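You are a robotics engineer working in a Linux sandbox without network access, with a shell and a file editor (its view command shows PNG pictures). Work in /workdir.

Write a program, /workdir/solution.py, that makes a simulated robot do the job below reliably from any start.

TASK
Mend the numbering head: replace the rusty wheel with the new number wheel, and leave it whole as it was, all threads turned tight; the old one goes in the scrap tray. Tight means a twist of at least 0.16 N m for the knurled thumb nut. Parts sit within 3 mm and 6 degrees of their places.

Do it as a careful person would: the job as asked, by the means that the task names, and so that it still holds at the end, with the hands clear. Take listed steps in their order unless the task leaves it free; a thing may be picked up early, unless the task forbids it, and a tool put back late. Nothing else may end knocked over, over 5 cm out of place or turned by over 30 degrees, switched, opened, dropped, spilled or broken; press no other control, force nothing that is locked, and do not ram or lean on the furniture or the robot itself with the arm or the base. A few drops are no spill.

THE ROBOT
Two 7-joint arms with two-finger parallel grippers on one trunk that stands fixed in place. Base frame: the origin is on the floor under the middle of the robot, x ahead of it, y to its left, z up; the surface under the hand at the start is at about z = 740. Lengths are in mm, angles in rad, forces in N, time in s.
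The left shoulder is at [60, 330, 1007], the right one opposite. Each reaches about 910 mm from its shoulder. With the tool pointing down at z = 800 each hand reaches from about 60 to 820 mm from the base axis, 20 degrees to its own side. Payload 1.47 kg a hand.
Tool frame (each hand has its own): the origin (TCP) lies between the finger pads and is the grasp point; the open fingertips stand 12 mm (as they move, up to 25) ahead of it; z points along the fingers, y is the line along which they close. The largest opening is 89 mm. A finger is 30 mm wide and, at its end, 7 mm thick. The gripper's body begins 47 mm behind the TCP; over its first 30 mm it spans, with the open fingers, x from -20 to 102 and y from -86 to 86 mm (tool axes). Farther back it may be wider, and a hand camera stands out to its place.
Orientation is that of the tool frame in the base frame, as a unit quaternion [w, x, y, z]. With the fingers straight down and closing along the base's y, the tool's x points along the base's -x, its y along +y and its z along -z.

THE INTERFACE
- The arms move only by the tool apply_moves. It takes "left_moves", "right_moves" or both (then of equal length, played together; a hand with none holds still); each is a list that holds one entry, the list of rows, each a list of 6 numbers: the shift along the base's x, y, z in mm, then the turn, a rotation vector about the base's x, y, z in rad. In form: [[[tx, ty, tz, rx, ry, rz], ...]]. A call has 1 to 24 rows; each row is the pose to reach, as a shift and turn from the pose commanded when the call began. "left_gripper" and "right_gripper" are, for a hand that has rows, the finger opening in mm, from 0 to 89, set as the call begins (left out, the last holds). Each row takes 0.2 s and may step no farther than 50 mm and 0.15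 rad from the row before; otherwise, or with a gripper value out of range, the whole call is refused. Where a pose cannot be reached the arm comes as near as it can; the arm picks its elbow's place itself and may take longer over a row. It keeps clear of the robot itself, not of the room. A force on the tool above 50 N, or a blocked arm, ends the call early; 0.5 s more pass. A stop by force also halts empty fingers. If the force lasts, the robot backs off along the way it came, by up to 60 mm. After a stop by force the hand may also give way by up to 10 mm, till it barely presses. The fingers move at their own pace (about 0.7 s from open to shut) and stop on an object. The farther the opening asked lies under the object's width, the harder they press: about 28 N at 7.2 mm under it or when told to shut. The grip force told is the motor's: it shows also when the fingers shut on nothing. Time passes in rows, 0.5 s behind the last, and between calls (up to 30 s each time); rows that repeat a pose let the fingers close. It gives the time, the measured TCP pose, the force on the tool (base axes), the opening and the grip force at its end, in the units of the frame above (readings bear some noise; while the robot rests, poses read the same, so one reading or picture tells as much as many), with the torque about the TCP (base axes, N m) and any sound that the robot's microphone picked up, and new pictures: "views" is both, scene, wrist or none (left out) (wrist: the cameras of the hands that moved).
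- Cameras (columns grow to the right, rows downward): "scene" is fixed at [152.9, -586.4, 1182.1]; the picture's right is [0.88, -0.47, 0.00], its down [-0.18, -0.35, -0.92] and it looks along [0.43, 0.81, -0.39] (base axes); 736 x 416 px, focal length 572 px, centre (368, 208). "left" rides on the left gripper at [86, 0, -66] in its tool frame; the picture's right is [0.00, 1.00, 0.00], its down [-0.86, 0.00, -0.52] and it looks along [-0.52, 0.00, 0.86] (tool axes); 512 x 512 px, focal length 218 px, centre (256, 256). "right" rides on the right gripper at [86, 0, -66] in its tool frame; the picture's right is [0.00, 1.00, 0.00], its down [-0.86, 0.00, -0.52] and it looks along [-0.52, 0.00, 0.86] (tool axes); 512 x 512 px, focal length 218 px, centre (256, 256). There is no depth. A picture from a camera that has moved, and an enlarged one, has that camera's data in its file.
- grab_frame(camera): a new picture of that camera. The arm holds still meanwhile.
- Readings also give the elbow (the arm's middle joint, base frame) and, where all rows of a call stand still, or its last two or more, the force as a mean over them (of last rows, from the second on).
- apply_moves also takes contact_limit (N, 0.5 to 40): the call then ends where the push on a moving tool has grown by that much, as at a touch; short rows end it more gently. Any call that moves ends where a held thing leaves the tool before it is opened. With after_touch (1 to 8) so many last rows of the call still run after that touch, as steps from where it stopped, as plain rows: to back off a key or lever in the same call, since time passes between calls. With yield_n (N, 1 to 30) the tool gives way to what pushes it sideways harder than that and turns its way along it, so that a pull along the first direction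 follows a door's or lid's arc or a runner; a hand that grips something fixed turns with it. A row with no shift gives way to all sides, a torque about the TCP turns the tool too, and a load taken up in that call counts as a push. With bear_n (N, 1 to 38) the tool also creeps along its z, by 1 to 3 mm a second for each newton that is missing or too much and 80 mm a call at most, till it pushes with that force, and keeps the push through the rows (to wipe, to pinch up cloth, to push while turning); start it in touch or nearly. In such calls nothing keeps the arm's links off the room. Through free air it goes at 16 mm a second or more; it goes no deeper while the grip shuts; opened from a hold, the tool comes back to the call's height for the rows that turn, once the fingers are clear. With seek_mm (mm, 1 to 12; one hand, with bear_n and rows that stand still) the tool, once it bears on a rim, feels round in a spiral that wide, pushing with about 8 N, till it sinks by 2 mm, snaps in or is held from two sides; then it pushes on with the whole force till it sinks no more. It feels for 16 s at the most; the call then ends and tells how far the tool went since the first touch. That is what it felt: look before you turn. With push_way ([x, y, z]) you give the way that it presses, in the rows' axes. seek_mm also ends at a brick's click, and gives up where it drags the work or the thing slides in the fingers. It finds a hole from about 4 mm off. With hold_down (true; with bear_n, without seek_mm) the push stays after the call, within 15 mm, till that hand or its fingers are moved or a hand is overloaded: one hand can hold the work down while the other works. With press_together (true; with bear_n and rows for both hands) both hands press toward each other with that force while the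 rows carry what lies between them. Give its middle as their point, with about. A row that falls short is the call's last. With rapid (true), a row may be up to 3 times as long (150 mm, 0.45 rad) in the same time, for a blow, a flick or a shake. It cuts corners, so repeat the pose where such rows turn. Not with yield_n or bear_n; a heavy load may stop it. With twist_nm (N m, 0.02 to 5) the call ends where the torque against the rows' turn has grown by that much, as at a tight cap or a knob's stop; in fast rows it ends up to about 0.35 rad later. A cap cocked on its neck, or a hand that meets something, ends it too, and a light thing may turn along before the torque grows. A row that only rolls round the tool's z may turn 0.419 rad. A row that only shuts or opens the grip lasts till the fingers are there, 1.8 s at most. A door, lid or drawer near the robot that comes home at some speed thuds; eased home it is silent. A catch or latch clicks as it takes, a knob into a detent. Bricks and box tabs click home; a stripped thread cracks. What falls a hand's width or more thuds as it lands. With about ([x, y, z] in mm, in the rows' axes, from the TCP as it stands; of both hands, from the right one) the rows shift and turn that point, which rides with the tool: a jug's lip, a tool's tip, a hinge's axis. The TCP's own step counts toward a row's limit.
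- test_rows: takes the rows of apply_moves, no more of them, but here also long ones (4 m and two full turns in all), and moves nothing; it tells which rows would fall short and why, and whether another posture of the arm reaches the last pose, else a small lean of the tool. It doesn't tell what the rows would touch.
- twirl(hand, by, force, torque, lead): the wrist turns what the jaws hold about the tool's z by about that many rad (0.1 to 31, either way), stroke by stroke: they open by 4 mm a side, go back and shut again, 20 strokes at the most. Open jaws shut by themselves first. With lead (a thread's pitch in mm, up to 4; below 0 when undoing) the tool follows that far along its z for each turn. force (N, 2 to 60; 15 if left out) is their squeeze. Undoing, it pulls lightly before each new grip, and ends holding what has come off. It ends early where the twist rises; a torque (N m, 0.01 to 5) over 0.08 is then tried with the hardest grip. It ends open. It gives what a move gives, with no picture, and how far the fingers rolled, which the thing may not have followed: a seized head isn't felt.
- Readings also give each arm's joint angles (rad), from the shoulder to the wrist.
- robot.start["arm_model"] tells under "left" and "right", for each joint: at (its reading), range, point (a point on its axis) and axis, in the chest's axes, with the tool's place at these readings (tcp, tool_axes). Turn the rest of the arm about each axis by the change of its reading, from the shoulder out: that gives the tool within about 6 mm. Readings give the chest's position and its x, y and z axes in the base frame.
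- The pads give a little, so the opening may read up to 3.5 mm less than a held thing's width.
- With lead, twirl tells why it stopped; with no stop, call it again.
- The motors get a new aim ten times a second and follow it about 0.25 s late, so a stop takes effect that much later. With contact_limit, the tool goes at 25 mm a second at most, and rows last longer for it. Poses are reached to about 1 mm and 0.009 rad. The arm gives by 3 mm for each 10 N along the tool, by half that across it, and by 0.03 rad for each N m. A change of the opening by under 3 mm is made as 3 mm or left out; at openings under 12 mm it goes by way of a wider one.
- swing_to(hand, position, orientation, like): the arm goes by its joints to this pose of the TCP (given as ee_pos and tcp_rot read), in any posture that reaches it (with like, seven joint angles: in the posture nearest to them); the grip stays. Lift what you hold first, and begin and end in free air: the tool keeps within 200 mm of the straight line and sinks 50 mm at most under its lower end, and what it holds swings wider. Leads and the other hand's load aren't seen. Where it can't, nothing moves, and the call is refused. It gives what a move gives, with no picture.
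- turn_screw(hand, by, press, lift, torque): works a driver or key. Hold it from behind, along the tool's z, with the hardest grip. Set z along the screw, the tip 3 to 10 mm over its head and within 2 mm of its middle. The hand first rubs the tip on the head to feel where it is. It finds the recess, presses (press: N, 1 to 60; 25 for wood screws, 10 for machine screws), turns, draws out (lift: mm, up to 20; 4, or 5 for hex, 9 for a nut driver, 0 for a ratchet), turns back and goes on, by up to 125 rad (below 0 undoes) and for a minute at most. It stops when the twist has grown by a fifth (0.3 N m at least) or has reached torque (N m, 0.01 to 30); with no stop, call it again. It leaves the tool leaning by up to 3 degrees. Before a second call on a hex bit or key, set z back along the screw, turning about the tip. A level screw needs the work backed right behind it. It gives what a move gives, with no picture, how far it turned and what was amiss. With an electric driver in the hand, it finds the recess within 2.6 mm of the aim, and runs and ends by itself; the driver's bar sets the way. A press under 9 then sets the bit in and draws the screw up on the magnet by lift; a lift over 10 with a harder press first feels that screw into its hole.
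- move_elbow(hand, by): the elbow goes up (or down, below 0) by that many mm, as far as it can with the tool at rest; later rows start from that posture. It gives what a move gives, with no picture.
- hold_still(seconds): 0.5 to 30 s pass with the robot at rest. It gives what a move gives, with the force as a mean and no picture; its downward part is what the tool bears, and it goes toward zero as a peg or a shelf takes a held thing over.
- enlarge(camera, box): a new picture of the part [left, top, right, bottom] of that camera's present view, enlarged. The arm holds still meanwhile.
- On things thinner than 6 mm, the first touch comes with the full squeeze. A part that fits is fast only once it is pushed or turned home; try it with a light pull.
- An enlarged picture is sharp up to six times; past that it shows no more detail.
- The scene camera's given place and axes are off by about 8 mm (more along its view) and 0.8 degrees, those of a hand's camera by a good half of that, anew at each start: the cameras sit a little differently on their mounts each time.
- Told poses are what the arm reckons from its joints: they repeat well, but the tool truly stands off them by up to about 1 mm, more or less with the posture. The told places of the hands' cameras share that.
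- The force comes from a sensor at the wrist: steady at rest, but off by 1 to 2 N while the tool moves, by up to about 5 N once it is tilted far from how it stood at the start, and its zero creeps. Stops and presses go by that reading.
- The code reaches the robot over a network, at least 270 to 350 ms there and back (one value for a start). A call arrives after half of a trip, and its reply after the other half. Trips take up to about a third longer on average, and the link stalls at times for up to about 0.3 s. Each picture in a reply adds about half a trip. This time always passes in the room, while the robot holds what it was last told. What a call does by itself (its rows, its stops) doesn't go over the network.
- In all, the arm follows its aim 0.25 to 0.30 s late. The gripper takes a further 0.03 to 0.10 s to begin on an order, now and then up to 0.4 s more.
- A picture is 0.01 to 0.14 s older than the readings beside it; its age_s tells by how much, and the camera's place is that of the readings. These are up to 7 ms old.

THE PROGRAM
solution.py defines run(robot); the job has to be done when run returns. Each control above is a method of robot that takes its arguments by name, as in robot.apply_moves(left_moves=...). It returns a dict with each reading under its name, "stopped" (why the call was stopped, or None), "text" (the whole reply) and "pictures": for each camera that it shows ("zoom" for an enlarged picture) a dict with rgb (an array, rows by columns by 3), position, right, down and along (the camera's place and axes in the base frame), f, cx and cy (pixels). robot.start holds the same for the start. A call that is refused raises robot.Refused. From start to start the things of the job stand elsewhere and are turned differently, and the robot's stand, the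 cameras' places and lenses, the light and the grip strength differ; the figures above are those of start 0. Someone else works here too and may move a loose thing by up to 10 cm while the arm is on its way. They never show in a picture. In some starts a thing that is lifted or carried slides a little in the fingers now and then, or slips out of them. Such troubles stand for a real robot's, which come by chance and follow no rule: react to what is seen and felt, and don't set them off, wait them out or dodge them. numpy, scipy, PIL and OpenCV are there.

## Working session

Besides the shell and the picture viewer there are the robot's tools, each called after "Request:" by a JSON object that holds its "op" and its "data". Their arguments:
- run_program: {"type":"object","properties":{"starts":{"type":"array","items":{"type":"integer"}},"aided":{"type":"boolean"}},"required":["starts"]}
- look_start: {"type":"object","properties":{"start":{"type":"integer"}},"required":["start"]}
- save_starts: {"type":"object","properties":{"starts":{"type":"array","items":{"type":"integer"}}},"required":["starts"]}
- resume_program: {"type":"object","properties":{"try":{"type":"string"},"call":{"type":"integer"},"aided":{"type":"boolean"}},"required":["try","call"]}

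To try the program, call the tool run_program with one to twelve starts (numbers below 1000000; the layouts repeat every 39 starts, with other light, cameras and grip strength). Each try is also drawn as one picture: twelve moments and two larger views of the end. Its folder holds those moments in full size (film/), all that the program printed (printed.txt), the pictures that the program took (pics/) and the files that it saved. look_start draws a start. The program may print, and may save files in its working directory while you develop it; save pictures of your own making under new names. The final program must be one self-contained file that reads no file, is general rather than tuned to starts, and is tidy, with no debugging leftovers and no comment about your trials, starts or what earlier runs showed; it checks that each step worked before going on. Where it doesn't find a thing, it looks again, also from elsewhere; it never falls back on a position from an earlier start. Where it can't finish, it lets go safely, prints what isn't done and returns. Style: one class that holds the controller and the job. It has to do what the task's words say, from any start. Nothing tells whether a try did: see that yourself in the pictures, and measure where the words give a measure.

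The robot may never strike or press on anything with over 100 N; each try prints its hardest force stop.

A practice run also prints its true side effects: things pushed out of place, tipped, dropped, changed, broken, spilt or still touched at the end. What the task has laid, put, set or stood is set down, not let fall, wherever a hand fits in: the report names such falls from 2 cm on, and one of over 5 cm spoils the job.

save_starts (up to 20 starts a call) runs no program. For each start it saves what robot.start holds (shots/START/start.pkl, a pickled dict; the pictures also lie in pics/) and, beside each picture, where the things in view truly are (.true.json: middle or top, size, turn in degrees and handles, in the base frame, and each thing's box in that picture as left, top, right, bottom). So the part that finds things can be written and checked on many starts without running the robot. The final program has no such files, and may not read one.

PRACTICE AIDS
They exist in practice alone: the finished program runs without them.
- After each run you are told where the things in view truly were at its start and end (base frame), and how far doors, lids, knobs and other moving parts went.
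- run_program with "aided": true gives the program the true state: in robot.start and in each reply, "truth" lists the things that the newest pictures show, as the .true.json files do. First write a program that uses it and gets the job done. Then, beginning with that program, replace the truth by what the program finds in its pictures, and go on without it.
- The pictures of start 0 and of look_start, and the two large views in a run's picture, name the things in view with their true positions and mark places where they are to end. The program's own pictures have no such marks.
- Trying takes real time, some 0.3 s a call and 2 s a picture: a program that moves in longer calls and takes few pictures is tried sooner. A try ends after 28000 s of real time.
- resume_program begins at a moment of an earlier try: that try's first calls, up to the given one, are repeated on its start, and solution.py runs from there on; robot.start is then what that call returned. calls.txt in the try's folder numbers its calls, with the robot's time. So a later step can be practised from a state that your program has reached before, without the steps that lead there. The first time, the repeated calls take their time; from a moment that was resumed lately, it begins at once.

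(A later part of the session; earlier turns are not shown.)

```bash
cd /workdir && cat src/job.py
```

```text
# The robot.
ARM_LENGTH = 649.0      # from the shoulder to the wrist's middle, stretched out
STRAIGHT_ELBOW = 0.38   # what the fourth joint reads then
WRIST_OFFSET = 76.0     # from the wrist's middle to the hand's axis
HAND_LENGTH = 247.0     # along that axis to the TCP
FINGERTIP = 24.9        # how far the shut fingertips stand below the TCP
FINGER_WIDTH = 30.0
FINGERS_IN_VIEW = 0.56  # the share of a hand camera's picture that lies above them
MOST_LEAN = 1.08        # away from the camera, with the fingers on the table
GIVE = 0.3              # how far the arm yields for each N on the tool
TOOL_DOWN = Rotation.from_rotvec([0, math.pi, 0])
TRAVEL_HEIGHT = 165.0   # of the TCP above the table: a held part clears the head
HIGH_UP = 340.0         # the height for looking round, resting and unwinding an arm
PLAY = 11.0             # by how much the fingers open wider than a part
WIDE_PLAY = 15.0        # the same where they have to pass the rest of the stack
ROLL_STEP = 0.4
STROKE = 14 * ROLL_STEP

# The twist that the nut is given, in N m, and the least reading that counts as tight.
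TWIST_AIM = 0.26
TWIST_TIGHT = 0.2

# How far a guess may be off: sideways, in height, in tilt and in yaw.
ROUGH = (10, 10, 0.02, 0.2)
ON_TABLE = (4, 1.5, 0.03, 0.2)
IN_HAND = (3, 3, 0.08, 0.1)
ON_SHAFT = (1, 2, 0.02, 0.2)
UNMOVED = (3, 0.7, 0.003, 0.03)
ASKEW = (3, 5, 0.2, 0.2)
#SPLIT


# ---------------------------------------------------------------- the controller and the job

class Mender:
    """Takes the head apart down to the rusty wheel and builds it up again with the new one.

    A step that has to be done again raises InterruptedError; RuntimeError ends the job.
    """

    def __init__(self, robot):
        self.robot = robot
        self.reading = robot.start
        self.table = 740.0
        self.hands = [self.make_hand("left", 1), self.make_hand("right", -1)]
        self.worker = None
        self.head = self.make_thing("numbering head", HEAD)
        self.tray = self.make_thing("scrap tray", TRAY)
        self.new = self.make_thing("new wheel", WHEEL)
        self.things = [self.head, self.tray, self.new]
        self.cell = 4.0
        self.ground = plane([600, 0, self.table], (480, 900), self.cell)
        self.bare = None
        self.blocked = []
        self.thread = 0.0
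        self.to_do = ["take the head apart", "put the rusty wheel in the scrap tray",
                      "fit the new wheel", "put the head together and tighten the nut"]

    def make_hand(self, name, side):
        """aim: the commanded pose; mount: the camera on the hand, as told; fix: its error."""
        start = self.robot.start
        shoulder = np.add(start["chest position"], start["arm_model"][name]["point"][0])
        hand = Record(name=name, side=side, shoulder=shoulder, fix=np.eye(4), tint=(0, 0),
                      lens=start["pictures"][name], part=None, grip=None)
        hand.aim = self.where(hand)
        hand.mount = inv(hand.aim) @ told_camera(hand.lens)
        return hand

    @staticmethod
    def make_thing(name, kind, seat=None):
        """shape: how it lies; seat: its foot's height in the head; oriented: its front is known."""
        return Record(name=name, kind=kind, shape=kind, seat=seat, pose=None, dropped=False,
                      drags=0, on_shaft=seat is not None, oriented=seat is not None)

    # ------------------------------------------------------------ readings

    def where(self, hand):
        w, x, y, z = self.reading[hand.name + "_tcp_rot"]
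        turn = Rotation.from_quat([x, y, z, w]) * TOOL_DOWN
        return pose(self.reading[hand.name + "_ee_pos"], tilt=turn.as_rotvec())

    def camera(self, hand):
        return self.where(hand) @ hand.mount @ hand.fix

    def force(self, hand):
        return np.array(self.reading[hand.name + "_contact_force"])

    def twist(self, hand):
        return self.reading[hand.name + "_moment"][2]

    def opening(self, hand):
        return self.reading[hand.name + "_opening"]

    def other(self, hand):
        return self.hands[hand is self.hands[0]]

    def height(self, thing):
        return thing.pose[2, 3] - self.table

    @staticmethod
    def middle(part):
        return part.pose @ pose((sum(part.shape.box[:2]) / 2, 0, 0))

    @staticmethod
    def depth_in(thing, at):
        """How far a place lies within a thing's outline, seen from above."""
        return -outside(thing.kind.box, (inv(thing.pose) @ at)[:3, 3])

    # ------------------------------------------------------------ what an arm can do

    @staticmethod
    def spare(hand, at):
        """How much farther the arm could stretch at a pose."""
        x, y, z = carry(inv(at), hand.shoulder)
        return ARM_LENGTH - math.hypot(math.hypot(x, y) - WRIST_OFFSET, z - HAND_LENGTH)

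    @staticmethod
    def bearing(hand, at):
        return math.atan2(at[1, 3] - hand.shoulder[1], at[0, 3] - hand.shoulder[0])

    def wrist(self, hand, at):
        """About what the last joint reads at a pose; it ends where the camera faces the arm."""
        return wrap(hand.side * (yaw_of(at) - self.bearing(hand, at)) + math.pi)

    def with_wrist(self, hand, at, angle):
        return pose(at[:3, 3], self.bearing(hand, at) + hand.side * (angle + math.pi))

    def within_reach(self, hand, at, margin=5):
        for _ in range(400):
            if self.spare(hand, at) >= margin:
                break
            at = pose(carry(pose(yaw=self.bearing(hand, at)), [-2, 0, 0])) @ at
        return at

    def wrist_turn(self, hand, goal):
        """The turn about z that leads to a pose without passing the last joint's end."""
        joint = self.reading[hand.name + "_joint angles"][6]
        now = joint + wrap(self.wrist(hand, hand.aim) - joint)
        then = now + wrap(self.wrist(hand, goal) - now)
        if abs(then) > math.pi + 0.1:
            then = wrap(then)
        return hand.side * (then - now) + self.bearing(hand, goal) - self.bearing(hand, hand.aim)

    def strain(self, hand, at):
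        """A cost for a pose: nothing where it is easy, infinite where it is out of reach."""
        spare = self.spare(hand, at)
        if spare < 8 or hand.side * at[1, 3] < -230:
            return math.inf
        at_end = ramp(abs(self.wrist(hand, at)), 2.85, 3.05)
        return 4 * ramp(spare, 50, 8) + at_end * (2 + 12 * ramp(spare, 70, 30))

    # ------------------------------------------------------------ moving

    def play(self, hand, rows, opening=None, **options):
        """Runs rows, and keeps track of the aim and the held part; False if they ended early."""
        last = np.array(rows[-1], float)
        options[hand.name + "_moves"] = [np.array(rows, float).tolist()]
        if opening is not None:
            options[hand.name + "_gripper"] = float(opening)
        self.reading = self.robot.apply_moves(**options)
        stopped = self.reading["stopped"] or ""
        short = "out of reach" in self.reading["text"]
        if "on the row's line" in stopped:
            gone = row_between(hand.aim, self.where(hand))[:3] @ last[:3] / norm(last[:3]) ** 2
            hand.aim = after_row(hand.aim, gone * last)
        elif stopped or short:
            hand.aim = self.where(hand)
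        else:
            hand.aim = after_row(hand.aim, last)
            off = row_between(hand.aim, self.where(hand))
            if norm(last[:3]) > 10 and norm(self.force(hand)) < 3.5:
                share = 1 if norm(off[:3]) > 3 else np.array([0.1, 0.1, 0.3, 0.1, 0.1, 0.1])
                hand.aim = after_row(hand.aim, share * off)
        if hand.part:
            part = hand.part
            part.pose = self.where(hand) @ hand.grip
            if "left the tool" in stopped or self.opening(hand) < part.kind.width - 6:
                hand.part, part.dropped = None, True
                part.on_shaft = apart(part.pose, self.head.pose) < 40
                self.wait(hand, part.kind.width + WIDE_PLAY)
                raise InterruptedError(f"the {part.name} slipped from the fingers")
        return not stopped and not short

    def go(self, hand, goal, turn=None, step=48.0, **options):
        """Moves in a straight line; False if that ended early."""
        start = hand.aim
        if turn is None:
            turn = wrap(yaw_of(goal) - yaw_of(start))
        shift, lean = goal[:3, 3] - start[:3, 3], tilt_of(goal) - tilt_of(start)
        count = math.ceil(max(norm(shift) / step, (abs(turn) + norm(lean)) / 0.14, 1))
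        way = [pose(start[:3, 3] + share * shift, yaw_of(start) + share * turn,
                    tilt_of(start) + share * lean) for share in np.arange(1, count + 1) / count]
        return all(self.play(hand, [row_between(hand.aim, at) for at in way[k:k + 20]], **options)
                   for k in range(0, count, 20))

    def wait(self, hand, opening=None, rows=1):
        self.play(hand, np.zeros((rows, 6)), opening)

    def rise(self, hand):
        """Goes up to the travel height: first straight, then toward the arm if it has to."""
        top = at_height(hand.aim, self.table + TRAVEL_HEIGHT)
        for _ in range(3):
            climb = top[2, 3] - hand.aim[2, 3]
            if climb < 5:
                return
            if self.spare(hand, top) < 5:
                self.go(hand, raised(hand.aim, min(35, climb)), step=25)
            self.go(hand, self.within_reach(hand, top), step=25)

    def cross(self, hand, goal, opening=None):
        """Goes to a pose, or as near over it as the travel height and the reach allow."""
        self.rise(hand)
        goal = self.within_reach(hand, at_height(goal, max(goal[2, 3], self.table + TRAVEL_HEIGHT)))
        for attempt in range(3):
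            if self.go(hand, goal, self.wrist_turn(hand, goal), opening=opening):
                return
            if attempt == 1 and self.is_twisted(hand):
                above = level(hand.aim, self.table + HIGH_UP)
                self.swing(hand, self.within_reach(hand, self.with_wrist(hand, above, 0), 40))
        if apart(self.where(hand), goal) > 30:
            raise InterruptedError(f"the {hand.name} arm can't get through")

    def swing(self, hand, goal):
        """Goes to a pose high over the table, into the plain posture; False if it can't."""
        x, y, z, w = (Rotation.from_matrix(goal[:3, :3]) * TOOL_DOWN).as_quat().tolist()
        joints = [-hand.side * self.bearing(hand, goal), 0, 0, 1.7, 0, 1.4, self.wrist(hand, goal)]
        try:
            self.reading = self.robot.swing_to(hand=hand.name, position=goal[:3, 3].tolist(),
                                               orientation=[w, x, y, z], like=joints)
        except self.robot.Refused:
            return False
        hand.aim = self.where(hand)
        return True

    def is_twisted(self, hand):
        """Whether the upper arm is rolled far round, or the elbow is bent the wrong way."""
        roll, elbow = self.reading[hand.name + "_joint angles"][2:4]
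        return abs(roll) > 1.1 or elbow < STRAIGHT_ELBOW

    def rest(self, hand):
        """Takes a hand out of the way, and lets a twisted arm unwind there."""
        aside = self.with_wrist(hand, pose((440, hand.side * 460, self.table + HIGH_UP)),
                                math.copysign(2.5, self.wrist(hand, hand.aim)))
        if norm(row_between(hand.aim, aside)[:3]) > 30:
            self.cross(hand, aside)
        if self.is_twisted(hand) and not hand.part:
            self.swing(hand, aside)

    def travel(self, hand, goal, opening=None):
        self.rest(self.other(hand))
        if self.is_twisted(hand) and not hand.part and apart(hand.aim, goal) > 60:
            self.rest(hand)
        self.cross(hand, goal, opening)

    def lower(self, hand, goal, limit=8.0):
        """Goes to a pose and stops at a touch; gives how far above the pose the hand stayed."""
        for _ in range(2):
            arrived = self.go(hand, goal, contact_limit=limit)
            left = self.where(hand)[2, 3] - goal[2, 3]
            if arrived or left < 6:
                break
        return left

    def let_go(self, hand, opening):
        part, hand.part = hand.part, None
        self.wait(hand, opening)
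        if self.opening(hand) < part.kind.width + 3:
            self.wait(hand, opening + 4, rows=4)

    # ------------------------------------------------------------ looking

    def look(self, hand, point=None, radius=None):
        """A view from a hand's camera: all of it, or enlarged round a point."""
        if point is None:
            picture = self.robot.grab_frame(camera=hand.name)["pictures"][hand.name]
        else:
            size = len(hand.lens["rgb"])
            local = carry(inv(self.camera(hand)), point)
            scale = hand.lens["f"] / max(local[2], 1)
            half = int(np.clip(scale * radius, size / 12, size / 2))
            u, v = np.clip(size / 2 + scale * local[:2], half, size - half).astype(int).tolist()
            box = [u - half, v - half, u + half, v + half]
            picture = self.robot.enlarge(camera=hand.name, box=box)["pictures"]["zoom"]
        return make_view(picture, told_camera(picture) @ hand.fix, hand.tint)

    def look_at(self, hand, kind, at, margin):
        front, back, half, top = kind.box
        return self.look(hand, carry(at, [(front + back) / 2, 0, top / 2]),
                         max(half, (back - front) / 2) + margin)

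    def is_hidden(self, hand, part):
        """Whether the head stands between a hand's camera and a part."""
        line = np.linspace(part.pose[:3, 3], self.camera(hand)[:3, 3], 30)
        return gap_to(self.head.pose, COLUMN, line[8:]) < 0

    def ground_under(self, at):
        """The level that a part rests on at a place: the base, the tray's floor or the table."""
        for thing, top in ((self.head, BASE_TOP), (self.tray, TRAY_FLOOR)):
            if thing.pose is not None and self.depth_in(thing, at) > 0:
                return self.table + top
        return self.table

    def settled(self, at):
        """A part's pose as seen, made level on the ground unless it lies on something else."""
        flat = level(at, self.ground_under(at))
        return flat if abs(at[2, 3] - flat[2, 3]) < 4 and norm(tilt_of(at)) < 0.1 else at

    @staticmethod
    def note(thing, found):
        """Takes over where a thing was seen; a wheel that has moved may show any digit."""
        if thing.shape is not thing.kind:
            thing.oriented = thing.kind is not WHEEL
        elif thing.kind.round and thing.pose is not None:
            turned = yaw_of(found) - yaw_of(thing.pose)
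            found = found @ pose(yaw=wrap(turned, DIGIT_ANGLE) - turned)
            if apart(found, thing.pose) > 6 or abs(wrap(turned, DIGIT_ANGLE)) > 0.15:
                thing.oriented = thing.kind is not WHEEL
        thing.pose = found

    @staticmethod
    def read(part, view):
        turned = read_wheel(view, part.pose) if part.shape is WHEEL else None
        if turned is not None:
< truncated lines 325-773 >
...part.pose, part.pose[2, 3])
            clear = [at for at in self.grasps(part)
                     if abs(yaw_of(inv(self.head.pose) @ at)) < 0.6 * DIGIT_ANGLE]
            grasp = min(clear, key=lambda at: self.strain(hand, raised(at, 20))
                        + 0.4 * abs(self.wrist_turn(hand, at)) + apart(at, self.middle(part)))
            self.travel(hand, grasp, part.kind.width + WIDE_PLAY)
            self.go(hand, at_height(grasp, self.table + SHAFT_TIP + 28))
            self.grip(hand, part, grasp)
        self.draw_off(hand)
        return hand

    def set_down(self, hand, at):
        """Lowers the held part, from a hand pose, till it stands; False if it met something."""
        part = hand.part
        self.travel(hand, at)
        self.go(hand, raised(at, 32), step=30)
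        if not 1 < self.lower(hand, raised(at, -6), 6) < 11:
            self.rise(hand)
            return False
        self.let_go(hand, part.kind.width + PLAY)
        part.pose = level(part.pose, self.ground_under(part.pose))
        self.rise(hand)
        return True

    def park(self, hand, wanted=None):
        """Sets the held part on a free spot that the hand which needs it next reaches too."""
        part, tried = hand.part, []
        for _ in range(3):
            self.see_held(hand)
            spot = self.free_spot(part, (hand, wanted or self.worker), tried)
            turned = self.with_wrist(hand, spot, np.clip(self.wrist(hand, hand.aim), -2.6, 2.6))
            if self.set_down(hand, turned @ pose(yaw=yaw_of(hand.grip)) @ inv(hand.grip)):
                return True
            tried.append(spot)
        raise RuntimeError(f"there is no room for the {part.name}")

    def tip_over(self, hand, part, edge, beyond):
        """Grips a part anew, to so far beyond an edge of its foot, and tips it over that edge."""
        grasp = edge @ leaning((FINGER_WIDTH * math.cos(MOST_LEAN) - beyond, 0, 1.3), MOST_LEAN)
        tipped = edge @ pose(tilt=(0, -math.pi / 2, 0)) @ inv(edge) @ grasp
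        self.let_go(hand, 1.9 * part.kind.width)
        self.go(hand, raised(hand.aim, 5))
        self.go(hand, raised(grasp, 6))
        self.grip(hand, part, grasp)
        self.go(hand, raised(grasp, 18))
        self.go(hand, raised(tipped, 18))
        self.lower(hand, raised(tipped, beyond - 3), 5)

    def stand_up(self, hand):
        """Turns a part that had fallen over the right way up, by quarter turns on the table."""
        part, shape = hand.part, hand.part.shape
        if not self.is_square(part, hand.grip):
            self.park(hand, hand)
            return
        at = raised(self.turning_place(hand), shape.grip_height)
        self.travel(hand, at)
        if self.is_twisted(hand):
            self.cross(hand, raised(at, 200))
            self.swing(hand, hand.aim)
            self.cross(hand, at)
        self.see_held(hand)
        if self.lower(hand, raised(at, -6), 6) > 15:
            raise InterruptedError(f"there is no room to turn the {part.name} over")
        edge = level(part.pose, self.table) @ pose(yaw=-yaw_of(hand.grip))
        edge = edge @ pose((shape.box[0], 0, 0))
        if shape.quarters == 2:
            self.tip_over(hand, part, edge, -1.3)
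            edge = edge @ pose((-shape.box[3], 0, 0))
        self.tip_over(hand, part, edge, 3.0)
        self.let_go(hand, part.kind.width + PLAY)
        part.shape, part.pose = part.kind, edge @ pose((-part.kind.box[1], 0, 0))
        self.go(hand, raised(hand.aim, 40))
        self.go(hand, raised(part.pose, TRAVEL_HEIGHT))

    def tray_pose(self, part, hands):
        """A hand and a pose that set a wheel in the tray, and the cost of that."""
        places = [self.tray.pose @ pose((x, y, TRAY_FLOOR + part.kind.grip_height), yaw)
                  for x, y in product((-20, -10, 0, 10, 20), (-12, 0, 12))
                  for yaw in np.arange(12) * math.tau / 12]
        return self.best_pose(part, [
            (hand, at @ pose(tilt=(0, lean, 0)),
             10 * (hand is not self.worker) + 0.1 * apart(at, self.tray.pose) - 60 * lean)
            for hand, at, lean in product(hands, places, (0, -0.2, -0.4))])

    def in_tray(self, part):
        return self.depth_in(self.tray, part.pose) > 15

    def scrap(self, hand):
        """Sets the held wheel down in the tray, or within reach of the hand that can."""
        part = hand.part
        for _ in range(4):
            wanted, at, cost = self.tray_pose(part, self.hands)
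            if cost == math.inf:
                raise RuntimeError("the scrap tray is out of reach")
            if wanted is not hand:
                _, at, own = self.tray_pose(part, [hand])
                if hand is self.worker or own > cost + 20:
                    self.park(hand, wanted)
                    return False
            before = self.tray.pose
            self.travel(hand, raised(at, TRAVEL_HEIGHT))
            self.search(self.tray, hand)
            if apart(self.tray.pose, before) > 12:
                continue
            self.see_held(hand)
            at = self.tray_pose(part, [hand])[1]
            lowest = carry(at @ hand.grip, ring_edge(21, 0, 10)[:, :3])[:, 2].min()
            if self.set_down(hand, raised(at, self.table + TRAY_FLOOR - lowest)):
                self.search(self.tray, hand)
                self.search(part, hand)
                return self.in_tray(part)
        return False

    # ------------------------------------------------------------ putting parts on the shaft

    def move_part(self, hand, moves, **options):
        """Runs moves, given as poses in base axes, about the held part's origin."""
        pivot = pose((hand.aim @ hand.grip)[:3, 3])
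        return self.play(hand, [row_between(hand.aim, pivot @ move @ inv(pivot) @ hand.aim)
                                for move in moves], **options)

    def wobble(self, hand, push):
        """Rocks the part round, so that its bore's low side hooks over the edge it rests on."""
        moves = []
        for share in np.arange(1, 21) / 20:
            swell = min(1, 4 * math.sin(math.pi * share))
            way = carry(pose(yaw=2 * math.tau * share), [swell, 0, 0])
            moves.append(pose(-push * way - 1.5 * UP, tilt=0.05 * np.cross(UP, way)))
        self.move_part(hand, moves)

    def slide_on(self, hand, foot, enough):
        """Pushes the held part down the shaft toward a height, till it is near enough."""
        part = hand.part
        for push in (2.5, 2.5, 3.5, 4.5, None):
            self.go(hand, raised(hand.aim, foot - 4 - self.height(part)), contact_limit=7)
            if self.height(part) < foot + enough:
                return
            if push:
                self.wobble(hand, push)
        self.draw_off(hand)
        raise InterruptedError(f"the {part.name} doesn't go down the shaft")

    def mount(self, hand):
        """Puts the held part in its place in the head; True once it is seen to sit right."""
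        part = hand.part

        def held_well():
            return self.see_held(hand) and part.oriented and self.is_square(part, hand.grip)

        def seated():
            seat = raised(self.head.pose, part.seat)
            if part.kind is NUT:
                seat = self.stroke_start(hand, part.seat, -1) @ pose(
                    -NUT.grip_height * UP, yaw_of(hand.grip))
            return seat @ inv(hand.grip)

        if not (hand is self.worker and held_well()):
            self.park(hand)
            return False
        self.travel(hand, seated())
        self.see_head(hand)
        if not held_well():
            return False
        self.go(hand, raised(seated(), SHAFT_TIP + 5 - part.seat))
        part.on_shaft = True
        if part.kind is NUT:
            self.start_thread(hand)
            self.screw_down(hand, part)
        else:
            self.slide_on(hand, part.seat, 5)
            self.let_go(hand, part.kind.width + WIDE_PLAY)
        if not self.see_on_shaft(part):
            return False
        off = row_between(raised(self.head.pose, part.seat), part.pose)
        return abs(off[2]) < 1.5 and norm(off[3:5]) < 0.06 and (
            part.kind is NUT or abs(off[5]) < 0.055)

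    # ------------------------------------------------------------ the nut

    def stroke_start(self, hand, foot, way):
        """The pose that grips the nut with room for a stroke; way is 1 to undo, -1 to tighten."""
        return self.with_wrist(hand, raised(self.head.pose, foot + NUT.grip_height),
                               -way * hand.side * STROKE / 2)

    def roll(self, hand, angle, lead=0.0, step=ROLL_STEP, opening=None, **options):
        """Rolls the hand about its axis, after its fingers have moved; False at a stop."""
        turns = np.linspace(0, angle, math.ceil(abs(angle) / step - 1e-6) + 1)
        axis = hand.aim[:3, 2]
        return self.play(hand, [[0, 0, lead * turn, *turn * axis] for turn in turns], opening,
                         **options)

    def wind_back(self, hand, nut, way):
        """Lets the nut go and turns back for the next stroke."""
        hand.part = None
        start = self.stroke_start(hand, self.height(nut), way)
        self.roll(hand, self.wrist_turn(hand, start), opening=NUT.width + PLAY)
        if norm(row_between(hand.aim, start) * [1, 1, 1, 60, 60, 10]) > 0.7:
            self.go(hand, start)

    def is_loose(self, hand):
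        """Pulls lightly at the gripped nut: True if it comes along."""
        rest = at_height(hand.aim, self.where(hand)[2, 3])
        self.play(hand, [row_between(hand.aim, raised(rest, 2.8))] * 2)
        if self.where(hand)[2, 3] > rest[2, 3] + 1.3:
            return True
        self.go(hand, rest)
        return False

    def unscrew(self, hand, nut):
        """Turns the nut, stroke by stroke, till it is off its thread, and keeps hold of it."""
        start = self.stroke_start(hand, self.height(nut), 1)
        self.travel(hand, start, NUT.width + WIDE_PLAY)
        self.grip(hand, nut, start)
        for stroke in range(16):
            self.roll(hand, STROKE, THREAD_LEAD)
            if self.is_loose(hand):
                self.thread = self.thread or stroke * STROKE
                return
            self.wind_back(hand, nut, 1)
            self.wait(hand, 0)
            self.hold(hand, nut)
        raise RuntimeError("the nut doesn't come off")

    def start_thread(self, hand):
        """Sets the nut on the shaft and turns it about its own axis till the thread has it."""
        self.slide_on(hand, SHAFT_TIP - 5, 2.5)
        for press in (1.2, 0):
            moves = [pose((THREAD_LEAD * turn - press) * UP, turn)
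                     for turn in np.linspace(0, -STROKE / 2, 21)]
            if not self.move_part(hand, moves, twist_nm=0.14):
                self.let_go(hand, NUT.width + WIDE_PLAY)
                raise InterruptedError("the nut binds at the start of its thread")
        if self.is_loose(hand):
            self.draw_off(hand)
            raise InterruptedError("the nut hasn't found its thread")

    def screw_down(self, hand, nut):
        """Runs the nut down its thread, slowly toward the end, and tightens it."""
        quick = 0.88 * self.thread - STROKE
        for _ in range(16):
            nut.pose = at_height(nut.pose, self.table + max(self.height(nut), nut.seat))
            self.wind_back(hand, nut, -1)
            self.wait(hand, 0)
            self.hold(hand, nut)
            left, free = STROKE, True
            while free and left > 0.1:
                most, step = (quick, ROLL_STEP) if quick > 1 else (1.38, 0.06)
                angle = min(left, most)
                free = self.roll(hand, -angle, THREAD_LEAD, step, twist_nm=0.1)
                left, quick = left - angle, quick - angle
            if not free and self.tighten(hand, nut):
                return
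        raise RuntimeError("the nut doesn't get tight")

    def tighten(self, hand, nut):
        """Grips the nut anew and twists it in small steps; True if it stood the twist."""
        hand.part = None
        back = 0.8 if hand.side * self.wrist(hand, hand.aim) < 1.5 else 0
        self.roll(hand, back, opening=NUT.width + PLAY)
        self.wait(hand, rows=4)
        idle, most = self.twist(hand), 0.0
        self.wait(hand, 0)
        self.hold(hand, nut)
        for _ in range(22):
            self.play(hand, [[0, 0, 0, 0, 0, -0.035]] * 4)
            most = max(most, self.twist(hand) - idle)
            if most >= TWIST_AIM:
                break
        self.let_go(hand, NUT.width + WIDE_PLAY)
        return most >= TWIST_TIGHT

    # ------------------------------------------------------------ the job

    def bring(self, part, deliver):
        """Takes a part and delivers it, again and again till that has worked."""
        trouble = f"the {part.name} doesn't end up in its place"
        for _ in range(16):
            try:
                wanted = self.tray_pose(part, self.hands)[0] if part.kind is RUSTY else self.worker
                hand = next((hand for hand in self.hands if hand.part is part), None)
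                if hand is None:
                    self.find(part, wanted)
                    if part.kind is RUSTY and self.in_tray(part):
                        return
                    hand = self.take_off(part) if part.on_shaft else self.pick_up(part, wanted)
                if part.shape.quarters and part.kind is not RUSTY:
                    self.stand_up(hand)
                elif deliver(hand):
                    return
            except InterruptedError as setback:
                trouble = str(setback)
        raise RuntimeError(trouble)

    def mend(self):
        self.survey()
        self.calibrate()
        self.feel_height()
        *above, rusty = self.list_parts()
        stages = ([(part, self.park) for part in above], [(rusty, self.scrap)],
                  [(self.new, self.mount)], [(part, self.mount) for part in reversed(above)])
        for stage in stages:
            for part, deliver in stage:
                self.bring(part, deliver)
            self.to_do.pop(0)

    def withdraw(self, hand):
        """Leaves what the hand holds on the shaft or on the table, and goes aside."""
        if hand.part and hand.part.on_shaft:
            self.let_go(hand, hand.part.kind.width + WIDE_PLAY)
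        elif hand.part:
            self.park(hand)
        self.rest(hand)

    def run(self):
        troubles = (RuntimeError, InterruptedError, self.robot.Refused)
        try:
            self.mend()
            print("The head is mended and its nut is tight; the rusty wheel is in the scrap tray.")
        except troubles as trouble:
            print(f"Stopped: {trouble}. Not done: {'; '.join(self.to_do)}.")
        for hand in self.hands * 2:
            try:
                self.withdraw(hand)
            except troubles as trouble:
                print(f"While the {hand.name} hand was being cleared: {trouble}.")


def run(robot):
    Mender(robot).run()
```

```bash
cd /workdir && sed -n 320,780p src/job.py
```

```text
    @staticmethod
    def read(part, view):
        turned = read_wheel(view, part.pose) if part.shape is WHEEL else None
        if turned is not None:
            part.pose, part.oriented = turned, True

    def spot(self, hand, thing):
        """Rough poses, the likeliest first, at which a hand's camera may be showing a thing."""
        wide, kind = self.look(hand), thing.kind
        area = level(hand.aim, self.table)[:3, 3], 1.5 * (wide.camera[2, 3] - self.table)
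        twins = [other.pose for other in self.things
                 if other is not thing and other.kind is kind and not other.on_shaft]
        rough = []
        for shape in (kind, *kind.fallen[1:]) if thing.dropped else (kind,):
            seen = [at for at in blobs(wide, shape, *area) if not thing.dropped
                    or project(wide, at[:3, 3])[1] < FINGERS_IN_VIEW * len(wide.rgb)]
            rough += [at for at in seen[:5]
                      if all(apart(at, known) > 25 for known in twins + rough)]
        return rough if thing.pose is None else sorted(rough, key=lambda at: apart(at, thing.pose))

    def sight(self, hand, thing):
        """Looks for a thing from where the hand is; True if it was found."""
        kind, eye = thing.kind, self.camera(hand)[:3, 3]
        for guess in self.spot(hand, thing):
            ray = (eye - guess[:3, 3]) / (eye[2] - self.table)
            if kind.width:
                z = self.ground_under(pose(ray * BASE_TOP) @ guess)
                guess = pose(ray * (z - self.table)) @ guess
            view = self.look_at(hand, kind, guess, 35 if kind.width else 75)
            shape, found = identify(view, kind, guess, 35, ROUGH)
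            if found is None and thing.dropped and apart(guess, thing.pose) < 200:
                shape, found = identify(view, kind, pose(10 * ray) @ guess, 35, ASKEW, 0.68)
            if found is None or abs(found[2, 3] - guess[2, 3]) > 28:
                continue
            on_table = kind.width and self.ground_under(found) == self.table
            if not (on_table and may_be_drawing(view, shape, found)):
                thing.shape = shape
                self.note(thing, self.settled(found) if kind.width else level(found, self.table))
                return True
        return False

    def search(self, thing, hand):
        """Looks for a thing from here, then from above and beside it, then all over the table."""
        if self.sight(hand, thing):
            return
        lookouts = [(each, self.with_wrist(each, pose((x, each.side * y, self.table + 300)), angle))
                    for each in (hand, self.other(hand))
                    for x, y, angle in ((560, 120, -2.6), (620, 380, -2.7), (420, 0, -2.4),
                                        (430, 520, -2.7), (520, 200, -1.2))]
        if thing.pose is not None:
            above = self.within_reach(hand, level(thing.pose, self.table + 260))
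            nearby = [(hand, self.with_wrist(hand, above, angle) @ pose((0, hand.side * y, 0)))
                      for angle, y in ((-2.7, 0), (-2.35, 150), (-0.8, 150))]
            lookouts = nearby + lookouts
        for each, at in lookouts:
            self.travel(each, at, None if each.part else 89)
            if self.sight(each, thing):
                return
        raise RuntimeError(f"the {thing.name} is nowhere to be seen")

    def see_head(self, hand):
        """Takes the head's exact pose anew, from above it."""
        view = self.look(hand, carry(self.head.pose, 50 * UP), 90)
        found = best_fit(view, STAND, [self.head.pose], UNMOVED)
        if found is None:
            self.search(self.head, hand)
            raise InterruptedError("the head has been moved")
        self.head.pose = level(found @ pose(NUT_FOOT * UP), self.table)

    def see_on_shaft(self, part):
        """Looks at the head from its front, and finds whether and how a part sits on the shaft."""
        hand = self.worker
        fronts = [self.head.pose @ pose(TRAVEL_HEIGHT * UP, turn * DIGIT_ANGLE)
                  for turn in (-0.5, 0, 0.5)]
        self.travel(hand, min(fronts, key=lambda at: abs(self.wrist_turn(hand, at))), 56)
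        self.see_head(hand)
        seat = raised(self.head.pose, part.seat)
        view = self.look_at(hand, part.kind, raised(seat, 8), 25)
        guesses = [raised(seat, lift) @ pose(yaw=turn) for turn in part.kind.turns
                   if turn < DIGIT_ANGLE for lift in np.arange(0, SHAFT_TIP + 2 - part.seat, 4)]
        found = best_fit(view, part.kind, guesses, ON_SHAFT, 0.45)
        part.on_shaft = (found is not None and found[2, 3] > seat[2, 3] - 4
                         and apart(found, seat) < 6)
        if part.on_shaft:
            self.note(part, found)
            self.read(part, view)
        return part.on_shaft

    def see_held(self, hand):
        """Measures how the held part lies in the fingers; False if it isn't seen there."""
        part = hand.part
        view = self.look_at(hand, part.kind, part.pose, 16)
        guesses = [raised(part.pose, -slid) @ pose(yaw=turn)
                   for turn in part.kind.turns if turn < DIGIT_ANGLE for slid in (0, 4)]
        found = best_fit(view, part.shape, guesses, IN_HAND, 0.5)
        if found is not None:
            self.note(part, found)
            self.read(part, view)
            hand.grip = inv(self.where(hand)) @ part.pose
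        return found is not None

    # ------------------------------------------------------------ getting to know the work place

    def survey(self):
        """Finds the things of the job, and maps where the table is bare."""
        views = []
        for hand in sorted(self.hands, key=lambda hand: hand.side * hand.aim[1, 3]):
            lookout = pose((520, hand.side * 210, self.table + HIGH_UP))
            if not self.swing(hand, lookout):
                self.cross(hand, lookout)
        for hand in self.hands:
            view = self.look(hand)
            red, blue, _ = tints(view, plane([520, hand.side * 100, self.table], (130, 250), 8), 2)
            hand.tint = view.tint = np.add(hand.tint, [np.median(red), np.median(blue)])
            views.append(view)
        missing = [thing for thing in self.things
                   if not any(self.sight(hand, thing) for hand in self.hands)]
        for thing in missing:
            self.search(thing, self.hands[0])
        bare = np.zeros(self.ground.shape[:2], bool)
        for view in views:
            red, blue, light = tints(view, self.ground, 2)
            bare |= table_top(red, blue) & (light > 45)
            eye = view.camera[:3, 3]
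            rays = (eye - self.ground) / (eye[2] - self.table)
            for at, shape in self.solids():
                for z in np.linspace(0, shape.box[3], 5):
                    behind = carry(inv(at), self.ground + z * rays)
                    bare |= outside(shape.box, behind, shape.round) < 18
        self.bare = cv2.morphologyEx(bare.astype(np.uint8), cv2.MORPH_CLOSE, np.ones((5, 5))) > 0

    def choose_worker(self):
        """The hand that works on the head: it has to reach it, and better the rest too."""
        def cost(hand):
            beyond = sum(self.spare(hand, raised(thing.pose, 25)) < 10
                         for thing in (self.tray, self.new))
            return self.strain(hand, raised(self.head.pose, SHAFT_TIP)) + 3 * beyond, \
                -self.spare(hand, self.head.pose)

        self.worker = min(self.hands, key=cost)

    def picture_head(self, hand, at):
        """Goes to a pose and sees the head; gives the told camera and the head as seen by it."""
        self.travel(hand, at, 89)
        view = self.look(hand, carry(self.head.pose, 60 * UP), 95)
        found = recognise(view, HEAD, self.head.pose, 45, ROUGH, 0.7)
        return None if found is None else Record(hand=hand, camera=view.camera, head=found)

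    def calibrate(self):
        """Finds how the cameras truly sit: the head stands level, and stays put as a hand turns."""
        for attempt in range(4):
            self.choose_worker()
            hand, helper = self.worker, self.other(self.worker)
            above = raised(self.head.pose, TRAVEL_HEIGHT + 15 * attempt)
            afar = self.within_reach(helper, raised(above, 50))
            shots = [self.picture_head(helper, self.with_wrist(helper, afar, -2.85))]
            inward = -hand.side * math.copysign(1, self.wrist(hand, above))
            shots += [self.picture_head(hand, above @ pose(yaw=inward * turn))
                      for turn in (0, 1.1, 2.2)]
            front, shots = shots[1], [shot for shot in shots if shot]
            if front and sum(shot.hand is hand for shot in shots) > 1 and self.reconcile(shots):
                self.head.pose = pose(self.head.pose[:3, 3], yaw_of(front.head))
                self.head.kind = STAND
                return
            self.search(self.head, hand)
        raise RuntimeError("the pictures of the head don't agree")

    def reconcile(self, shots):
        """Solves for the cameras' errors and the head's place; False if the shots disagree."""
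        turns, equations, values = {}, [], []
        for shot in shots:
            axes = shot.camera[:3, :3]
            turn = turns.setdefault(shot.hand.name, pose(tilt=-tilt_of(shot.head) @ axes))
            nut = carry(shot.camera @ turn @ inv(shot.camera) @ shot.head, NUT_TOP * UP)
            equations.append(np.hstack([-axes * (hand is shot.hand) for hand in self.hands]
                                       + [np.eye(3, 2)]))
            values.append(nut - (self.table + NUT_TOP) * UP)
        equations, values = np.vstack(equations), np.concatenate(values)
        answer = np.linalg.lstsq(equations, values, rcond=None)[0]
        if abs(equations @ answer - values).max() > 1.5 or abs(answer[:6]).max() > 30:
            return False
        for hand, shift in zip(self.hands, (answer[:3], answer[3:6])):
            hand.fix = pose(shift) @ turns.get(hand.name, np.eye(4))
        self.head.pose = pose((*answer[6:], self.table))
        return True

    def feel_height(self):
        """Touches the nut's top with shut fingers, which tells the height of all else."""
        hand = self.worker
        touch = pose(carry(self.head.pose, (NUT_TOP + FINGERTIP) * UP), yaw_of(hand.aim))
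        self.travel(hand, touch, 0)
        self.wait(hand, rows=4)
        for _ in range(3):
            self.go(hand, raised(touch, -15), contact_limit=5)
            self.go(hand, raised(hand.aim, -2.8))
            if self.where(hand)[2, 3] > hand.aim[2, 3] + 1.6:
                error = self.where(hand)[2, 3] - touch[2, 3]
                self.table += error
                for thing in self.things:
                    thing.pose = raised(thing.pose, error)
                for each in self.hands:
                    each.fix = pose(error * each.mount[2, :3]) @ each.fix
                self.rise(hand)
                return
        raise RuntimeError("the nut can't be felt where it is seen")

    def list_parts(self):
        """The parts that have to come off, from the nut down to the rusty wheel."""
        hand = self.worker
        angle, z = np.meshgrid(np.linspace(-0.5, 0.5, 9), np.linspace(3, 8, 4))
        rim = np.dstack([-21 * np.cos(angle), 21 * np.sin(angle), z])
        seats = STACK_FOOT + WHEEL_HEIGHT * np.arange(WHEELS)[::-1]
        for back in (0, 30, 60):
            self.travel(hand, self.head.pose @ pose((-back, 0, 0)), 56)
            view = self.look(hand, carry(self.head.pose, 65 * UP), 55)
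            shares = [rust(*tints(view, carry(self.head.pose, rim + seat * UP), 0.5)[:2]).mean()
                      for seat in seats]
            if max(shares) > 0.15:
                break
        else:
            raise RuntimeError("no rusty wheel is to be seen in the head")
        rusty = int(np.argmax(shares))
        self.new.seat = seats[rusty]
        parts = [self.make_thing("thumb nut", NUT, NUT_FOOT),
                 self.make_thing("end plate", PLATE, PLATE_FOOT),
                 *(self.make_thing("number wheel", WHEEL, seat) for seat in seats[:rusty]),
                 self.make_thing("rusty wheel", RUSTY, seats[rusty])]
        for part in parts:
            part.pose = raised(self.head.pose, part.seat)
        self.things += parts
        return parts

    # ------------------------------------------------------------ room to work in

    def solids(self, but=None):
        """The poses and shapes of what stands on the table."""
        return [(self.head.pose, COLUMN)] + [(thing.pose, thing.shape) for thing in self.things
                                             if thing is not but and not thing.on_shaft]

    def heights(self, but):
        """A map of how high things stand; what isn't known as bare table counts as tall."""
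        heights = np.where(self.bare, 0, 400)
        for at, shape in self.solids(but):
            covered = outside(shape.box, carry(inv(at), self.ground), shape.round) < 0
            heights = np.maximum(heights, covered * shape.box[3])
        return heights

    def cells(self, points):
        """Where some points lie in a map of the table."""
        cells = np.rint((points[:, :2] - self.ground[0, 0, :2]) / self.cell).astype(int)
        return tuple(np.clip(cells, 0, np.array(self.bare.shape) - 1).T)

    def distance_to(self, mask):
        return cv2.distanceTransform(np.uint8(~mask), cv2.DIST_L2, 5) * self.cell

    def best_pose(self, part, choices, shut=False):
        """Of some (hand, pose, cost), the hand and pose that cost least, counting what is near."""
        points = hand_points(0 if shut else part.kind.width + PLAY)
        solids, room = self.solids(part), self.distance_to(~self.bare)

        def cost(choice):
            hand, at, extra = choice
            placed = carry(at, points)
            gaps = np.array([gap_to(*solid, placed) for solid in solids])
            overlap = np.maximum([*3 - gaps, self.table - placed[:, 2].min()], 0).sum()
            unknown = np.mean(ramp(room[self.cells(placed)], 20, 0) ** 2)
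            return (extra + 2 * ramp(gaps, 15, 3).sum() + 12 * overlap + 600 * unknown
                    + self.strain(hand, at) + 0.4 * abs(self.wrist_turn(hand, at)))

        best = min(choices, key=cost)
        return best[0], best[1], cost(best)

    def free_spot(self, part, hands, avoid):
        """A place on the bare table, near the head, where these hands can get at a part."""
        def away(point):
            return norm(self.ground[..., :2] - point[:2], axis=2)

        heights = self.heights(part)
        lacks = [125 - self.distance_to(heights > 60), 4 * (80 - self.distance_to(heights > 0)),
                 380 - self.ground[..., 0]]
        lacks += [4 * (70 - away(at[:3, 3])) for at in avoid]
        for hand in hands:
            lacks += [3 * (away(hand.shoulder) - 610), 340 - away(hand.shoulder),
                      3 * (-130 - hand.side * self.ground[..., 1])]
        lacks += [0.2 * (220 - away(twin.pose[:3, 3])) for twin in self.things
                  if twin is not part and twin.kind is part.kind and not twin.on_shaft]
        cost = np.maximum(lacks, 0).sum(axis=0) + 0.1 * away(self.head.pose[:3, 3])
        return level(pose(self.ground[np.unravel_index(cost.argmin(), cost.shape)]), self.table)

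    def turning_place(self, hand):
        """A place on the table with room for the hand to lean far over, toward its arm."""
        room = self.distance_to((self.heights(hand.part) > 0) & (self.ground[..., 0] > 340))
        track = np.outer(np.arange(-80, 281, 40), [1, 0, 0])
        foot = level(pose(hand.shoulder), self.table)
        places = [foot @ pose(yaw=bearing) @ pose((far, 0, 0), math.pi + turn)
                  for bearing, far, turn in product(np.arange(-15, 16) * 0.06, (500, 480),
                                                    (0, -0.3, 0.3, -0.6, 0.6))]

        def cost(at):
            lack = np.maximum(125 - room[self.cells(carry(at, track))], 0)
            return norm(lack) + 20 * abs(self.wrist(hand, at)) + 0.03 * apart(at, hand.aim)

        return min(places, key=cost)

    # ------------------------------------------------------------ taking and setting down

    @staticmethod
    def grasps(part, shifts=(0,), leans=(0,)):
        """The hand poses that hold a part by two parallel faces, with enough of them covered."""
        spots = (-13, 15, 43) if part.kind is PLATE else (0,)
        yaws = (np.arange(10) + 0.5) * DIGIT_ANGLE if part.shape.round else (0, math.pi)
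        corners = [(shift + np.sign(lean) * FINGER_WIDTH / 2, lean)
                   for shift, lean in product(shifts, leans)]
        return [part.pose @ pose((spot, 0, 0), yaw)
                @ leaning((x, 0, part.shape.grip_height - FINGERTIP), lean)
                for spot, yaw, (x, lean) in product(spots, yaws, corners) if x * lean < 4.5]

    @staticmethod
    def is_square(part, grip):
        """Whether a part held like this can be mounted or stood up without a new grasp."""
        any_turn = part.shape.round and (part.shape is not WHEEL or not part.oriented)
        return ((any_turn or abs(yaw_of(grip)) < 0.6 * DIGIT_ANGLE) and norm(tilt_of(grip)) < 0.06
                and abs(grip[0, 3]) < max(part.shape.box[1:3]) / 2)

    def choose_grasp(self, part, wanted, unread=()):
        """A hand and a grasp for a loose part; one that needs a second grasp later costs more."""
        choices = []
        for at in self.grasps(part, (0, -6, 6, -11, 11), (0, -0.2, 0.2, -0.4, 0.4, -0.55, 0.55)):
            square = self.is_square(part, inv(at) @ part.pose)
            cost = 40 * norm(tilt_of(at)) + 0.4 * abs((inv(at) @ self.middle(part))[0, 3])
            cost += 6 * sum(abs(yaw_of(inv(before) @ at)) < 1 for before in unread)
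            cost += 30 * sum(apart(before, at) < 8 and abs(yaw_of(inv(before) @ at)) < 0.3
                             for before in self.blocked)
            choices += [(hand, at, cost + 10 * (not square or hand is not wanted))
                        for hand in self.hands]
        hand, at, cost = self.best_pose(part, choices)
        if cost == math.inf:
            raise RuntimeError(f"the {part.name} is out of reach")
        return hand, at, cost

    def descend(self, hand, part, goal, leeway):
        if self.lower(hand, goal) > leeway:
            self.blocked.append(goal)
            raise InterruptedError(f"the hand met something on its way to the {part.name}")

    def grip(self, hand, part, grasp):
        """Goes down over a part, shuts the fingers and checks that they hold it."""
        self.descend(hand, part, grasp, 2.5)
        self.wait(hand, 0)
        if self.opening(hand) > part.kind.width + 3:
            self.wait(hand, rows=3)
        if abs(self.opening(hand) - part.kind.width) > 3.5:
            self.wait(hand, max(self.opening(hand) + 4, part.kind.width + PLAY))
            raise InterruptedError(f"the fingers missed the {part.name}")
        self.hold(hand, part)

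    def hold(self, hand, part):
        hand.part, hand.grip = part, inv(self.where(hand)) @ part.pose
        hand.grip[1, 3] = 0

    def way_out(self, part):
        """The shift along the ground that brings a part most into the open."""
        outline = carry(part.pose, part.shape.edges(1000 * UP)[:, :3] * [1, 1, 0.4])
        solids, room = self.solids(part), self.distance_to(~self.bare)

        def cost(shift):
            gaps = np.array([[gap_to(*solid, outline + share * shift) for solid in solids]
                             for share in np.linspace(0.1, 1, 10)])
            fall = self.ground_under(part.pose) - self.ground_under(pose(shift) @ part.pose)
            return (np.maximum(-gaps, 0).sum() / 10 + ramp(gaps[-1], 25, 0).sum() + abs(fall)
                    + 3 * ramp(room[self.cells(outline + shift)], 60, 0).mean())

        return min(np.vstack([ring_edge(far, 0, 72)[:, :3] for far in (25, 50)]), key=cost)

    def drag_free(self, part):
        """Slides a part into the open under shut fingers; False if they don't get down to it."""
        top = carry(self.middle(part), part.shape.box[3] * UP) + FINGERTIP * UP
        choices = [(hand, pose(top, k * math.tau / 24) @ pose((x, 0, 0)), 0.3 * abs(x))
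                   for hand, k, x in product(self.hands, range(24), (0, -8, 8, -16, 16))]
        hand, press, _ = self.best_pose(part, choices, shut=True)
        self.travel(hand, press, 0)
        if self.lower(hand, raised(press, -4), 5) > 10:
            self.rise(hand)
            return False
        self.go(hand, raised(hand.aim, -2.5))
        self.go(hand, pose(self.way_out(part)) @ hand.aim, contact_limit=15)
        self.blocked.clear()
        part.drags += 1
        return True

    def find(self, part, wanted):
        """Looks where a part is now: on the shaft, or else somewhere on the table."""
        if part.on_shaft and self.see_on_shaft(part):
            return
        part.pose = level(part.pose, self.ground_under(part.pose))
        hand, grasp, _ = self.choose_grasp(part, wanted)
        self.travel(hand, level(grasp, grasp[2, 3]), 70)
        self.search(part, hand)
        if part.dropped and apart(part.pose, self.tray.pose) < 130:
            self.sight(hand, self.tray)

    def pick_up(self, part, wanted):
        """Takes a loose part after a last look from just above it, which also reads its digits."""
        unread, may_drag = [], part.dropped
        for _ in range(6):
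            hand, grasp, cost = self.choose_grasp(part, wanted, unread)
            cost += 30 * sum(apart(before, grasp) < 30 for before in self.blocked)
            if may_drag and part.shape.quarters != 1 and cost > 80 + 15 * part.drags:
                if self.drag_free(part):
                    raise InterruptedError(f"the {part.name} is hemmed in")
                may_drag = False
            hover = raised(grasp, max(20, part.shape.box[3] + 3))
            off = row_between(hand.aim, hover)
            if norm(off[:3]) < 8 and norm(off[3:]) < 0.15:
                self.go(hand, hover)
                self.grip(hand, part, grasp)
                self.rise(hand)
                return hand
            self.travel(hand, hover, part.kind.width + PLAY)
            self.descend(hand, part, hover, 5)
            view = self.look_at(hand, part.kind, part.pose, 14)
            shape, found = identify(view, part.kind, part.pose, 15, ON_TABLE, 0.72)
            if found is not None:
                part.shape = shape
                self.note(part, found)
                self.read(part, view)
                part.pose = self.settled(part.pose)
            elif not (part.dropped and self.is_hidden(hand, part)):
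                self.blocked.append(grasp)
                raise InterruptedError(f"the {part.name} is no longer where it was seen")
            unread = unread + [hover] if part.shape is WHEEL and not part.oriented else []
        raise InterruptedError(f"no grasp suits the {part.name}")

    def draw_off(self, hand):
        """Lifts the held part off the shaft, giving way where it binds."""
        part = hand.part
        for _ in range(4):
            if self.go(hand, raised(hand.aim, max(SHAFT_TIP + 5 - self.height(part), 1)),
                       contact_limit=12):
                part.on_shaft = False
                self.rise(hand)
                return
            self.go(hand, pose(GIVE * self.force(hand)) @ hand.aim)
        self.let_go(hand, part.kind.width + WIDE_PLAY)
        raise InterruptedError(f"the {part.name} sticks on the shaft")

    def take_off(self, part):
        """Takes the topmost part off the shaft."""
        hand = self.worker
        if part.kind is NUT:
            self.unscrew(hand, part)
        else:
            part.pose = level(part.pose, part.pose[2, 3])
            clear = [at for at in self.grasps(part)
                     if abs(yaw_of(inv(self.head.pose) @ at)) < 0.6 * DIGIT_ANGLE]
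            grasp = min(clear, key=lambda at: self.strain(hand, raised(at, 20))
                        + 0.4 * abs(self.wrist_turn(hand, at)) + apart(at, self.middle(part)))
            self.travel(hand, grasp, part.kind.width + WIDE_PLAY)
            self.go(hand, at_height(grasp, self.table + SHAFT_TIP + 28))
            self.grip(hand, part, grasp)
```

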